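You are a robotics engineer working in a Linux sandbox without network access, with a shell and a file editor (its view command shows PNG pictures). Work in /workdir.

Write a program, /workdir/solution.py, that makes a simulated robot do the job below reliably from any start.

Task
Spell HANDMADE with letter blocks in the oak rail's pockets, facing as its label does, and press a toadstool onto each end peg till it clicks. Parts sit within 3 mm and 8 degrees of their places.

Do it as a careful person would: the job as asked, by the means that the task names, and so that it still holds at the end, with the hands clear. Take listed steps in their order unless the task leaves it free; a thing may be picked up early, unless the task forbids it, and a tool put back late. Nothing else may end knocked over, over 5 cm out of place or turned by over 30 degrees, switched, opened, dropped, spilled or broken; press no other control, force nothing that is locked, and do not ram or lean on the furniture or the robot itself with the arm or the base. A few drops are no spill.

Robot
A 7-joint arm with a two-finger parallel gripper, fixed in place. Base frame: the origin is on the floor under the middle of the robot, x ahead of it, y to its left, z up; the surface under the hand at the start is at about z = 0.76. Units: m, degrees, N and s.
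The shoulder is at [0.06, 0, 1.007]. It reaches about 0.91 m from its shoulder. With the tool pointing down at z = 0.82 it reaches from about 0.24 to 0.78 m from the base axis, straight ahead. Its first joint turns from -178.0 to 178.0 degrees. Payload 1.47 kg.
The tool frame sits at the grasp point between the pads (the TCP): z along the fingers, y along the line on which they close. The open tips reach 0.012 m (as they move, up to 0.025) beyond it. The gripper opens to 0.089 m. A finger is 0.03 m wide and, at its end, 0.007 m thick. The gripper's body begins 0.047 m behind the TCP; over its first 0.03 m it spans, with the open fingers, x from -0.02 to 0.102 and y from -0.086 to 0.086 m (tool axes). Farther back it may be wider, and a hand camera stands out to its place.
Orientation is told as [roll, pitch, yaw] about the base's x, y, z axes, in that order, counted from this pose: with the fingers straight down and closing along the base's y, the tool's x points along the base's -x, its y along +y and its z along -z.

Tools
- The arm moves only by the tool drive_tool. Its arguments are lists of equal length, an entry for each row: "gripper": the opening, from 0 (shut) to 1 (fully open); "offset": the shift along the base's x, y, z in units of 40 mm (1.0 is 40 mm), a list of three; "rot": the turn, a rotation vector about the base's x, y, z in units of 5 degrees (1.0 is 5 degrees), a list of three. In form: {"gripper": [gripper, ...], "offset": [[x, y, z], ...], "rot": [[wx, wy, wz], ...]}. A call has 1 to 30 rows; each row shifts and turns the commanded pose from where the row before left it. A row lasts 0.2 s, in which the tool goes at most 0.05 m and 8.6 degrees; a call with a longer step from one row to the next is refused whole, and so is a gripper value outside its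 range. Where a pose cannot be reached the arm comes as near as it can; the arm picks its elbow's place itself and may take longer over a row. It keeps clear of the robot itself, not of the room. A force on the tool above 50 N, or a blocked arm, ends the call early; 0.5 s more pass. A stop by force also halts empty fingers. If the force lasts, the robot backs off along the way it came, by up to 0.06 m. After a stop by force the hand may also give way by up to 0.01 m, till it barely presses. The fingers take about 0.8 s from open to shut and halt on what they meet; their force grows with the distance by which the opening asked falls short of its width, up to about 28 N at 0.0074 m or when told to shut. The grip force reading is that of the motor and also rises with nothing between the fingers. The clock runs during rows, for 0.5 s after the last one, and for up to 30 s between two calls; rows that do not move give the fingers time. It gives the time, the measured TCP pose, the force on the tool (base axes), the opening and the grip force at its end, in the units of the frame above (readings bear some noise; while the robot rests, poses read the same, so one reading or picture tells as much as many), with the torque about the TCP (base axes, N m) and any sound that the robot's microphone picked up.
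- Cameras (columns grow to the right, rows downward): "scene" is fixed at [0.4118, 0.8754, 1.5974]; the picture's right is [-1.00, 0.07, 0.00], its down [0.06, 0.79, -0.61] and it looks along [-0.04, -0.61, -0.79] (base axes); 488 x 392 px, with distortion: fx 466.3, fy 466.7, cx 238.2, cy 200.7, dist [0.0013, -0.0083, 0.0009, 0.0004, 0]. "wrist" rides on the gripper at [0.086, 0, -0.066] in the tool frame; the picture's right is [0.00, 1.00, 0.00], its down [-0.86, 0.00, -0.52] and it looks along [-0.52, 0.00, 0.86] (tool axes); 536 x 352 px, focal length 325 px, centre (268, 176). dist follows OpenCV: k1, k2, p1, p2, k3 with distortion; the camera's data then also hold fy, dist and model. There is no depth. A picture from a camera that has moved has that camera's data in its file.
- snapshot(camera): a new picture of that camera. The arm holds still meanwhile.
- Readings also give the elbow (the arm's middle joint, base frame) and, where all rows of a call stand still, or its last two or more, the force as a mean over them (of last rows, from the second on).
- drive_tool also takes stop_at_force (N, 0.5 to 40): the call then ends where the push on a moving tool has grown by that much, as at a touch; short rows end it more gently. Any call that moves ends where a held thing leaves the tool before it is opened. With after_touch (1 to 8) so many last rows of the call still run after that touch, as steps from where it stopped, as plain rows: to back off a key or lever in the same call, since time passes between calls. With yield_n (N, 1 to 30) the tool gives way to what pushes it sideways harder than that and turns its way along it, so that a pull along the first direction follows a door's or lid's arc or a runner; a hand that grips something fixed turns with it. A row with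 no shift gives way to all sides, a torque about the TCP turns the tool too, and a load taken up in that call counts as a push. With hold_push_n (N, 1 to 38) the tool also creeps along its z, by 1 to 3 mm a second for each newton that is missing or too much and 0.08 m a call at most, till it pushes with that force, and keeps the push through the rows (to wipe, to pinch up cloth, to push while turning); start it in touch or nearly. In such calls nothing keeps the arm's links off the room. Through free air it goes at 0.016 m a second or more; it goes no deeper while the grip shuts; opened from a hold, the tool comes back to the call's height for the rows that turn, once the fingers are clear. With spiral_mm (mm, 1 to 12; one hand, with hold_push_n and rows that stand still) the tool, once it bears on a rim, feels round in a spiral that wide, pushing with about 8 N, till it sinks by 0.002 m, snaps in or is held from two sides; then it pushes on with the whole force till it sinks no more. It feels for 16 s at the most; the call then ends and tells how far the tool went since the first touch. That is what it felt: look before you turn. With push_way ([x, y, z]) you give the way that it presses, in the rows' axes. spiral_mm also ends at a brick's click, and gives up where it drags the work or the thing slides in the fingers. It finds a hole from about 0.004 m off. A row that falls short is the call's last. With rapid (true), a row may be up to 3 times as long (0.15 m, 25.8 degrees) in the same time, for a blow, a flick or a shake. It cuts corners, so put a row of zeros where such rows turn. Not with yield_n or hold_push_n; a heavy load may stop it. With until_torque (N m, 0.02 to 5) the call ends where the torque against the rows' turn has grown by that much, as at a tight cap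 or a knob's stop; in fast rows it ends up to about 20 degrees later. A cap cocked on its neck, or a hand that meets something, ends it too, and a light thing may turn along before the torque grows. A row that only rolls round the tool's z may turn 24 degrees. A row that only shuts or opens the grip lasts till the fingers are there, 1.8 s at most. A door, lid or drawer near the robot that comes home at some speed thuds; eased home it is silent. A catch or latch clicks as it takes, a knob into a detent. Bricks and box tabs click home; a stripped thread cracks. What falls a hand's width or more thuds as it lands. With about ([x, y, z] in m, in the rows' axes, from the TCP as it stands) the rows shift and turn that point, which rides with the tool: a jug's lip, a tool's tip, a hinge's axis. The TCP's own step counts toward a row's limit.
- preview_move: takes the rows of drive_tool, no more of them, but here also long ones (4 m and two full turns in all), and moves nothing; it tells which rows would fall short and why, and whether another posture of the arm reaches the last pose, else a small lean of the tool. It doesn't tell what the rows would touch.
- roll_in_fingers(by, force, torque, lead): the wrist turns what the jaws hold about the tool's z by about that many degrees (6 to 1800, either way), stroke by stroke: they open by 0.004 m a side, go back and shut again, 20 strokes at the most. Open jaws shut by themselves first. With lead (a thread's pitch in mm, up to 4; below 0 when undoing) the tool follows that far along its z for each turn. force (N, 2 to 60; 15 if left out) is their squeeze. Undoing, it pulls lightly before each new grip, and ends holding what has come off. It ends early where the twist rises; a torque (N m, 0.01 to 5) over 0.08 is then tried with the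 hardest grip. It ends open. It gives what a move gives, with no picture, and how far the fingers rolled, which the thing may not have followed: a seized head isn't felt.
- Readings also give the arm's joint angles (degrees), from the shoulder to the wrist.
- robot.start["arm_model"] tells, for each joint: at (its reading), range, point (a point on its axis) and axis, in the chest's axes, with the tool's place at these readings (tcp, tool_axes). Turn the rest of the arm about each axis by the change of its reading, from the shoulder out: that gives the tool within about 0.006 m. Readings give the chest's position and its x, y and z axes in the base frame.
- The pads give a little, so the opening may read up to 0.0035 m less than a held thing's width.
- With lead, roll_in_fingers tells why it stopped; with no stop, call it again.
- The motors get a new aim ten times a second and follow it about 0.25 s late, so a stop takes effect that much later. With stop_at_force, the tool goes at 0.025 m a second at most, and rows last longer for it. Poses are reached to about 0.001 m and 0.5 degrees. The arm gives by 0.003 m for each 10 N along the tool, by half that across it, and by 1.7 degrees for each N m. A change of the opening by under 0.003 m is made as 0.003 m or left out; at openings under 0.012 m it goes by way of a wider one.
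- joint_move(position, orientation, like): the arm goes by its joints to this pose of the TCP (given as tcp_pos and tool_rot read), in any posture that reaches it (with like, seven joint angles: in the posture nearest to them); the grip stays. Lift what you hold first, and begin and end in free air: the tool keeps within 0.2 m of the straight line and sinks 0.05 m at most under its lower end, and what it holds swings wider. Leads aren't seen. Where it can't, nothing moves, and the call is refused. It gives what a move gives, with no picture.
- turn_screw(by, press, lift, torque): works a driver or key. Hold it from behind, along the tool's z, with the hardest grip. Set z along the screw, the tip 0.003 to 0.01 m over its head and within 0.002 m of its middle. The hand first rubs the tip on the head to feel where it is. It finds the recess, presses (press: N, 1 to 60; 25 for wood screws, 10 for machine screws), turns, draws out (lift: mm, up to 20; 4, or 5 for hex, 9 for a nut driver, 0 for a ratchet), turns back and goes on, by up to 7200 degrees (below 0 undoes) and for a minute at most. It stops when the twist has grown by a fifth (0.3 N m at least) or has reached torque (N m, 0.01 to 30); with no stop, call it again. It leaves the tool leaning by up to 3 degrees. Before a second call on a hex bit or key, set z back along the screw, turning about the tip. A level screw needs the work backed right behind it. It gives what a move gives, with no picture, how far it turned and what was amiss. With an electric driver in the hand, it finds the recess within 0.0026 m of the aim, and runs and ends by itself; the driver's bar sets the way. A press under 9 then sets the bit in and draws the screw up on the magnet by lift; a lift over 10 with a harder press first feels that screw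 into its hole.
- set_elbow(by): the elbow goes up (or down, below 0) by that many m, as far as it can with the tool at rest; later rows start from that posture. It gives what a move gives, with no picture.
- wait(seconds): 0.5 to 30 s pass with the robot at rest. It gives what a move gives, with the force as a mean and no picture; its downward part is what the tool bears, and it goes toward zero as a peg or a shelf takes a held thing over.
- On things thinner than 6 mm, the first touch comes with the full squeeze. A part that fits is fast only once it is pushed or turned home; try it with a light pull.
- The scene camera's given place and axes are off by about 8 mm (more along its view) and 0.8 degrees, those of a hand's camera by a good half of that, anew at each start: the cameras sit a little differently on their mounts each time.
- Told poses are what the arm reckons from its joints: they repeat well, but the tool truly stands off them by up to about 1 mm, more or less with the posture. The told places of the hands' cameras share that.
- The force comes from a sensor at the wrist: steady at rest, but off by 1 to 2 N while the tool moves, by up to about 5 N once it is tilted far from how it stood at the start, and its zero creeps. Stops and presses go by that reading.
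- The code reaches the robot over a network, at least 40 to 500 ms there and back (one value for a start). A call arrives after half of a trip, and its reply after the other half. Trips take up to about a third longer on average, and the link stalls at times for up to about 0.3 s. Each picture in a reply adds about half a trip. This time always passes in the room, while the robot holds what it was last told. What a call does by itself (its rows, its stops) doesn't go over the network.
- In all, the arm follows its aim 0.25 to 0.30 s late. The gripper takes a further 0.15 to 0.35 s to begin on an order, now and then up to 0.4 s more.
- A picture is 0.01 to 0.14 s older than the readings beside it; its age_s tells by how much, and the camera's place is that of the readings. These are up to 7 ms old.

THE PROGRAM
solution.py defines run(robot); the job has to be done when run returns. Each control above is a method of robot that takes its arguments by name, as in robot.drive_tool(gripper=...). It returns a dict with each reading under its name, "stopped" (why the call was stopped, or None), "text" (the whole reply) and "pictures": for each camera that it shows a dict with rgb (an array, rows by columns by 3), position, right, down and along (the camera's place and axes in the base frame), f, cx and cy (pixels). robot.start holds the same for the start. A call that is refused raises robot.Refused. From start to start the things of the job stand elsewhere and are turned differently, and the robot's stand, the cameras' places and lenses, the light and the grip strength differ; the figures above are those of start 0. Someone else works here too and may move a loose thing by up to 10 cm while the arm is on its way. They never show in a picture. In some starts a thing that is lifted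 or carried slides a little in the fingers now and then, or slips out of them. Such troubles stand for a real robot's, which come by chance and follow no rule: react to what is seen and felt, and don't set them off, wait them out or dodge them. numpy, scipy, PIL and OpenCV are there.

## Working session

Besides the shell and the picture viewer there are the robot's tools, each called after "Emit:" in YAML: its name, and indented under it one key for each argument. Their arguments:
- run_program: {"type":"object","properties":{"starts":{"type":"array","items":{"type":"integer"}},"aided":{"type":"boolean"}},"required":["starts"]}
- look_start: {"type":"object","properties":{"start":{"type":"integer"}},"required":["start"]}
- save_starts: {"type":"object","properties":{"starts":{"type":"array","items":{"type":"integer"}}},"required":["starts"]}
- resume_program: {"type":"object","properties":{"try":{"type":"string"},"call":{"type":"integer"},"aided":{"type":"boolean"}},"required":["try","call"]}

Start 0 reads:
time: 0.0
tcp_pos: [0.2649, 0.461, 1.0892]
tool_rot: [0.0, 0.0, 0.0]
wrist_force: [0.0, 0.0, 0.0]
torque: [0.0, 0.0, 0.0]
gripper_width: 0.0889
gripper_force: 0.1
joint angles: [65.9, 5.4, 0.2, 90.5, -0.1, 84.2, -114.0]
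elbow: [0.0919, 0.073, 1.2941]
chest position: [0.0, 0.0, 1.0071]
chest axes: [[1.0, 0.0004, 0.0], [-0.0004, 1.0, 0.0], [0.0, 0.0, 1.0]]
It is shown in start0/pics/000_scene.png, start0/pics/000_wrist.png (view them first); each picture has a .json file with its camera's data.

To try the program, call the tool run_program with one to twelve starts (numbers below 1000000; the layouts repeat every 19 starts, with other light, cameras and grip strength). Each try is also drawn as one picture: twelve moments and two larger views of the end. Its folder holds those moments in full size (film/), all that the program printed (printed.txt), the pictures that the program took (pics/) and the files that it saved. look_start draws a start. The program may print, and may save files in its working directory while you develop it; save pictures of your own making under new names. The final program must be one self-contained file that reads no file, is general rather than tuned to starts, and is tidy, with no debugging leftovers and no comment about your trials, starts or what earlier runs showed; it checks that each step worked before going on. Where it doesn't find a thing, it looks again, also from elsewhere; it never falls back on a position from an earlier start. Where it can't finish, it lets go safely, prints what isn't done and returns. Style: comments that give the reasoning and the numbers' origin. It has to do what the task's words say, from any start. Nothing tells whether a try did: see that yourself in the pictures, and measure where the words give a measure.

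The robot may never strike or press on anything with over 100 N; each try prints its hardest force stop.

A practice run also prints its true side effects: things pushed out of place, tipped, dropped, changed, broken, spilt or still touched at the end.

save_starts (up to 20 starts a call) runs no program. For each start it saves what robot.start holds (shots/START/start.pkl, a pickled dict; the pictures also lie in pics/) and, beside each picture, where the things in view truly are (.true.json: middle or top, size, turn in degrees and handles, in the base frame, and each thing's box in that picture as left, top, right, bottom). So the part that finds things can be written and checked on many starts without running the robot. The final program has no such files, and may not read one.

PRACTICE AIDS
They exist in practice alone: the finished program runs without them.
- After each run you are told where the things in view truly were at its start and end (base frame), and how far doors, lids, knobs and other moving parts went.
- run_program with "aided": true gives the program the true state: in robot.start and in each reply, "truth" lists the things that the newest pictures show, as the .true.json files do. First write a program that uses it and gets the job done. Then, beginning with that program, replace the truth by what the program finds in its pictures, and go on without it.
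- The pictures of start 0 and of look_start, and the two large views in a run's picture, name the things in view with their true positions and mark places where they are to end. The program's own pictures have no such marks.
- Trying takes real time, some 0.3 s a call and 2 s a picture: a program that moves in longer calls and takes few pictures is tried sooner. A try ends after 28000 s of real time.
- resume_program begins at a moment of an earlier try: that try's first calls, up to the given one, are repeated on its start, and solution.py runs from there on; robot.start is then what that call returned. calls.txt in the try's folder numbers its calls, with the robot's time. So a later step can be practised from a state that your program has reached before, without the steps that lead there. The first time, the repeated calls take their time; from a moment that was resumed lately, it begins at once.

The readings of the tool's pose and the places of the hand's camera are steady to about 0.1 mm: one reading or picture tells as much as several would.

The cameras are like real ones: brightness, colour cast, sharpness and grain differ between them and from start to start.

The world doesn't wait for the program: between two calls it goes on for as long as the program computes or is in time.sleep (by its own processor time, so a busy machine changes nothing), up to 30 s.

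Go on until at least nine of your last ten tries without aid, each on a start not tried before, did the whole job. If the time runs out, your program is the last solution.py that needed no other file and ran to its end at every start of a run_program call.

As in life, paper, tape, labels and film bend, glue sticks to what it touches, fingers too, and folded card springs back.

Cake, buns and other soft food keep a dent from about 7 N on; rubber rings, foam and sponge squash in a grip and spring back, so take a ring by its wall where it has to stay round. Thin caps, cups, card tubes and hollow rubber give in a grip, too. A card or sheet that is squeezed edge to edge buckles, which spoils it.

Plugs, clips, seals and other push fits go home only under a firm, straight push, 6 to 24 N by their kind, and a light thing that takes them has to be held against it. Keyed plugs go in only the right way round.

```bash
cd /workdir && ls -laR . | head -50 && cat start0/pics/*.json; nproc; free -g; python3 --version; python3 -c "import cv2, scipy, numpy, PIL; print(cv2.__version__, scipy.__version__, numpy.__version__, PIL.__version__)"
```

```text
.:
total 16
drwxr-xr-x  4 agent agent 4096 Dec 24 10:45 .
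drwxr-xr-x 22 root  root  4096 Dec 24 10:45 ..
drwxr-xr-x  2 agent agent 4096 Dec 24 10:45 pics
drwxr-xr-x  3 agent agent 4096 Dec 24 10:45 start0

./pics:
total 8
drwxr-xr-x 2 agent agent 4096 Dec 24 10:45 .
drwxr-xr-x 4 agent agent 4096 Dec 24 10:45 ..

./start0:
total 12
drwxr-xr-x 3 agent agent 4096 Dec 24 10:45 .
drwxr-xr-x 4 agent agent 4096 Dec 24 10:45 ..
drwxr-xr-x 2 agent agent 4096 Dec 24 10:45 pics

./start0/pics:
total 664
drwxr-xr-x 2 agent agent   4096 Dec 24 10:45 .
drwxr-xr-x 3 agent agent   4096 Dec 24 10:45 ..
-rw-r--r-- 1 agent agent    273 Jan  1  1970 000_scene.json
-rw-r--r-- 1 agent agent 347033 Jan  1  1970 000_scene.png
-rw-r--r-- 1 agent agent    196 Jan  1  1970 000_wrist.json
-rw-r--r-- 1 agent agent 313375 Jan  1  1970 000_wrist.png
{"position": [0.4118, 0.8754, 1.5974], "right": [-0.9975, 0.07, 0.0], "down": [0.0556, 0.7924, -0.6074], "along": [-0.0425, -0.6059, -0.7944], "f": 466.3, "cx": 238.2, "cy": 200.7, "fy": 466.7, "dist": [0.0013, -0.0083, 0.0009, 0.0004, 0], "model": "radial", "age_s": 0.03}{"position": [0.1769, 0.4603, 1.1559], "right": [-0.0015, 1.0, -0.0004], "down": [0.8553, 0.0015, 0.5182], "along": [0.5182, 0.0004, -0.8553], "f": 325.1, "cx": 268.0, "cy": 176.0, "age_s": 0.043}2
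               total        used        free      shared  buff/cache   available
Mem:               3           0           3           0           0           3
Swap:              0           0           0
Python 3.13.15
4.12.0 1.16.1 2.3.5 12.3.0
```

View /workdir/start0/pics/000_scene.png

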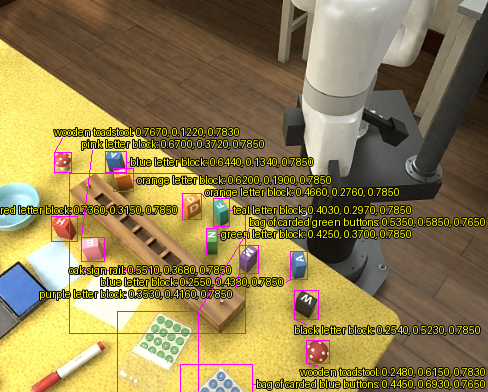

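View /workdir/start0/pics/000_wrist.png

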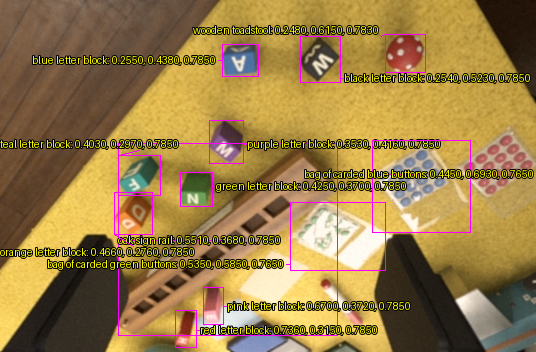

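Emit:
save_starts:
  starts: [0,1,2,3,4,5,6,7,8,9,10,11,12,13,14,15,16,17,18]

```text
shots/0: start.pkl, pics/000_scene.true.json, pics/000_wrist.true.json
shots/1: start.pkl, pics/000_scene.true.json, pics/000_wrist.true.json
shots/2: start.pkl, pics/000_scene.true.json, pics/000_wrist.true.json
shots/3: start.pkl, pics/000_scene.true.json, pics/000_wrist.true.json
shots/4: start.pkl, pics/000_scene.true.json, pics/000_wrist.true.json
shots/5: start.pkl, pics/000_scene.true.json, pics/000_wrist.true.json
shots/6: start.pkl, pics/000_scene.true.json, pics/000_wrist.true.json
shots/7: start.pkl, pics/000_scene.true.json, pics/000_wrist.true.json
shots/8: start.pkl, pics/000_scene.true.json, pics/000_wrist.true.json
shots/9: start.pkl, pics/000_scene.true.json, pics/000_wrist.true.json
shots/10: start.pkl, pics/000_scene.true.json, pics/000_wrist.true.json
shots/11: start.pkl, pics/000_scene.true.json, pics/000_wrist.true.json
shots/12: start.pkl, pics/000_scene.true.json, pics/000_wrist.true.json
shots/13: start.pkl, pics/000_scene.true.json, pics/000_wrist.true.json
shots/14: start.pkl, pics/000_scene.true.json, pics/000_wrist.true.json
shots/15: start.pkl, pics/000_scene.true.json, pics/000_wrist.true.json
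shots/16: start.pkl, pics/000_scene.true.json, pics/000_wrist.true.json
shots/17: start.pkl, pics/000_scene.true.json, pics/000_wrist.true.json
shots/18: start.pkl, pics/000_scene.true.json, pics/000_wrist.true.json
```

```bash
cd /workdir && ls -R shots/0 && cat shots/0/pics/000_scene.true.json && echo && python3 -c "
import pickle
d=pickle.load(open('shots/0/start.pkl','rb'))
for k,v in d.items():
    if k=='pictures':
        for c,p in v.items():
            print(c,{a:(b if a!='rgb' else b.shape) for a,b in p.items()})
    else: print(k,':',v)
"; pip list 2>/dev/null
```

```text
shots/0:
pics
start.pkl

shots/0/pics:
000_scene.json
000_scene.png
000_scene.true.json
000_wrist.json
000_wrist.png
000_wrist.true.json
{"time_s": 0.0, "things": [{"name": "oak sign rail", "centre": [0.551, 0.368, 0.785], "size": [0.46, 0.07, 0.051], "yaw": -47.0, "tilt": 0, "foot_top_z": [0.76, 0.811], "box": [69, 173, 245, 333]}, {"name": "red letter block", "centre": [0.736, 0.315, 0.785], "size": [0.034, 0.022, 0.05], "yaw": -21.0, "tilt": 0, "foot_top_z": [0.76, 0.81], "box": [51, 216, 77, 241]}, {"name": "blue letter block", "centre": [0.255, 0.438, 0.785], "size": [0.034, 0.022, 0.05], "yaw": -85.0, "tilt": 0, "foot_top_z": [0.76, 0.81], "box": [290, 251, 307, 279]}, {"name": "green letter block", "centre": [0.425, 0.37, 0.785], "size": [0.034, 0.022, 0.05], "yaw": 87.0, "tilt": 0, "foot_top_z": [0.76, 0.81], "box": [206, 228, 217, 255]}, {"name": "orange letter block", "centre": [0.62, 0.19, 0.785], "size": [0.034, 0.022, 0.05], "yaw": 12.0, "tilt": 0, "foot_top_z": [0.76, 0.81], "box": [113, 168, 133, 191]}, {"name": "purple letter block", "centre": [0.353, 0.416, 0.785], "size": [0.034, 0.022, 0.05], "yaw": 47.0, "tilt": 0, "foot_top_z": [0.76, 0.81], "box": [239, 245, 258, 273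]}, {"name": "blue letter block", "centre": [0.644, 0.134, 0.785], "size": [0.034, 0.022, 0.05], "yaw": -9.0, "tilt": 0, "foot_top_z": [0.76, 0.81], "box": [105, 151, 126, 172]}, {"name": "orange letter block", "centre": [0.466, 0.276, 0.785], "size": [0.034, 0.022, 0.05], "yaw": -148.0, "tilt": 0, "foot_top_z": [0.76, 0.81], "box": [182, 193, 201, 219]}, {"name": "pink letter block", "centre": [0.67, 0.372, 0.785], "size": [0.034, 0.022, 0.05], "yaw": 8.0, "tilt": 0, "foot_top_z": [0.76, 0.81], "box": [81, 237, 104, 261]}, {"name": "wooden toadstool", "centre": [0.248, 0.615, 0.783], "size": [0.038, 0.038, 0.047], "yaw": -46.0, "tilt": 0, "foot_top_z": [0.76, 0.807], "box": [306, 340, 329, 363]}, {"name": "wooden toadstool", "centre": [0.767, 0.122, 0.783], "size": [0.038, 0.038, 0.047], "yaw": 44.0, "tilt": 0, "foot_top_z": [0.76, 0.807], "box": [54, 152, 71, 172]}, {"name": "black letter block", "centre": [0.254, 0.523, 0.785], "size": [0.034, 0.022, 0.05], "yaw": -39.0, "tilt": 0, "foot_top_z": [0.76, 0.81], "box": [294, 290, 318, 319]}, {"name": "teal letter block", "centre": [0.403, 0.297, 0.785], "size": [0.034, 0.022, 0.05], "yaw": -65.0, "tilt": 0, "foot_top_z": [0.76, 0.81], "box": [213, 198, 229, 226]}, {"name": "bag of carded blue buttons", "centre": [0.445, 0.693, 0.765], "size": [0.09, 0.14, 0.01], "yaw": -50.0, "tilt": 0, "foot_top_z": [0.76, 0.77], "box": [180, 364, 252, 403]}, {"name": "bag of carded green buttons", "centre": [0.535, 0.585, 0.765], "size": [0.09, 0.14, 0.01], "yaw": -31.0, "tilt": 0, "foot_top_z": [0.76, 0.77], "box": [117, 311, 198, 397]}]}
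stopped : None
text : time: 0.0
tcp_pos: [0.2649, 0.461, 1.0892]
tool_rot: [0.0, 0.0, 0.0]
wrist_force: [0.0, 0.0, 0.0]
torque: [0.0, 0.0, 0.0]
gripper_width: 0.0889
gripper_force: 0.1
joint angles: [65.9, 5.4, 0.2, 90.5, -0.1, 84.2, -114.0]
elbow: [0.0919, 0.073, 1.2941]
chest position: [0.0, 0.0, 1.0071]
chest axes: [[1.0, 0.0004, 0.0], [-0.0004, 1.0, 0.0], [0.0, 0.0, 1.0]]
time : 0.0
tcp_pos : [0.2649, 0.461, 1.0892]
tool_rot : [0.0, 0.0, 0.0]
wrist_force : [0.0, 0.0, 0.0]
torque : [0.0, 0.0, 0.0]
gripper_width : 0.0889
gripper_force : 0.1
joint angles : [65.9, 5.4, 0.2, 90.5, -0.1, 84.2, -114.0]
elbow : [0.0919, 0.073, 1.2941]
chest position : [0.0, 0.0, 1.0071]
chest axes : [[1.0, 0.0004, 0.0], [-0.0004, 1.0, 0.0], [0.0, 0.0, 1.0]]
scene {'position': array([0.4118, 0.8754, 1.5974]), 'right': array([-0.9975,  0.07  ,  0.    ]), 'down': array([ 0.0556,  0.7924, -0.6074]), 'along': array([-0.0425, -0.6059, -0.7944]), 'f': 466.3, 'cx': 238.2, 'cy': 200.7, 'fy': 466.7, 'dist': array([ 0.0013, -0.0083,  0.0009,  0.0004,  0.    ]), 'model': 'radial', 'age_s': 0.03, 'rgb': (392, 488, 3)}
wrist {'position': array([0.1769, 0.4603, 1.1559]), 'right': array([-1.5e-03,  1.0e+00, -4.0e-04]), 'down': array([0.8553, 0.0015, 0.5182]), 'along': array([ 5.182e-01,  4.000e-04, -8.553e-01]), 'f': 325.1, 'cx': 268.0, 'cy': 176.0, 'age_s': 0.043, 'rgb': (352, 536, 3)}
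arm_model : {'at': [65.86, 5.37, 0.2, 90.48, -0.07, 84.15, -113.96], 'range': [[-175.0, 175.0], [-116.0, 118.0], [-175.0, 175.0], [-3.0, 181.0], [-175.0, 175.0], [-95.0, 178.0], [-175.0, 175.0]], 'point': [[0.06, 0.0, 0.0], [0.06, 0.0, 0.0], [0.0712, 0.025, 0.2917], [0.0924, 0.0728, 0.2868], [0.2339, 0.3914, 0.329], [0.2339, 0.3914, 0.329], [0.2648, 0.4608, 0.232]], 'axis': [[0.0, 0.0, 1.0], [-0.9125, 0.409, 0.0], [0.0383, 0.0853, 0.9956], [-0.9139, 0.4059, 0.0003], [0.4037, 0.9092, -0.1019], [-0.914, 0.4058, -0.0009], [0.0008, -0.0003, -1.0]], 'slides': [False, False, False, False, False, False, False], 'tcp': [0.265, 0.4608, 0.0822], 'tool_axes': [[-1.0, -0.0003, -0.0008], [-0.0003, 1.0, -0.0003], [0.0008, -0.0003, -1.0]]}
```

```bash
cd /workdir && mkdir -p v && cat > montage.py <<'E'
import sys,cv2,numpy as np
def montage(files,out,cols=3,scale=1.0,labels=None):
    ims=[]
    for i,f in enumerate(files):
        im=cv2.imread(f) if isinstance(f,str) else f
        im=cv2.resize(im,None,fx=scale,fy=scale,interpolation=cv2.INTER_CUBIC if scale>1 else cv2.INTER_AREA)
        if labels: cv2.putText(im,str(labels[i]),(5,18),cv2.FONT_HERSHEY_SIMPLEX,0.6,(0,255,255),2)
        ims.append(im)
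    h=max(i.shape[0] for i in ims);w=max(i.shape[1] for i in ims)
    rows=(len(ims)+cols-1)//cols
    M=np.zeros((rows*h,cols*w,3),np.uint8)
    for k,im in enumerate(ims):
        M[k//cols*h:k//cols*h+im.shape[0],k%cols*w:k%cols*w+im.shape[1]]=im
    cv2.imwrite(out,M)
if __name__=='__main__':
    montage(sys.argv[4:],sys.argv[1],int(sys.argv[2]),float(sys.argv[3]),[f.split('/')[-1][:-4] for f in sys.argv[4:]])
E
python3 -c "
from montage import *
montage([f'shots/{i}/pics/000_scene.png' for i in range(0,9)],'v/s0.png',3,1.2,list(range(9)))
montage([f'shots/{i}/pics/000_scene.png' for i in range(9,19)],'v/s1.png',4,1.0,list(range(9,19)))
montage([f'shots/{i}/pics/000_wrist.png' for i in range(0,9)],'v/w0.png',3,1.2,list(range(9)))
montage([f'shots/{i}/pics/000_wrist.png' for i in range(9,19)],'v/w1.png',3,1.1,list(range(9,19)))
montage(['shots/0/pics/000_scene.png','shots/0/pics/000_wrist.png'],'v/a.png',1,2.5)
"
```

```text
(no output)
```

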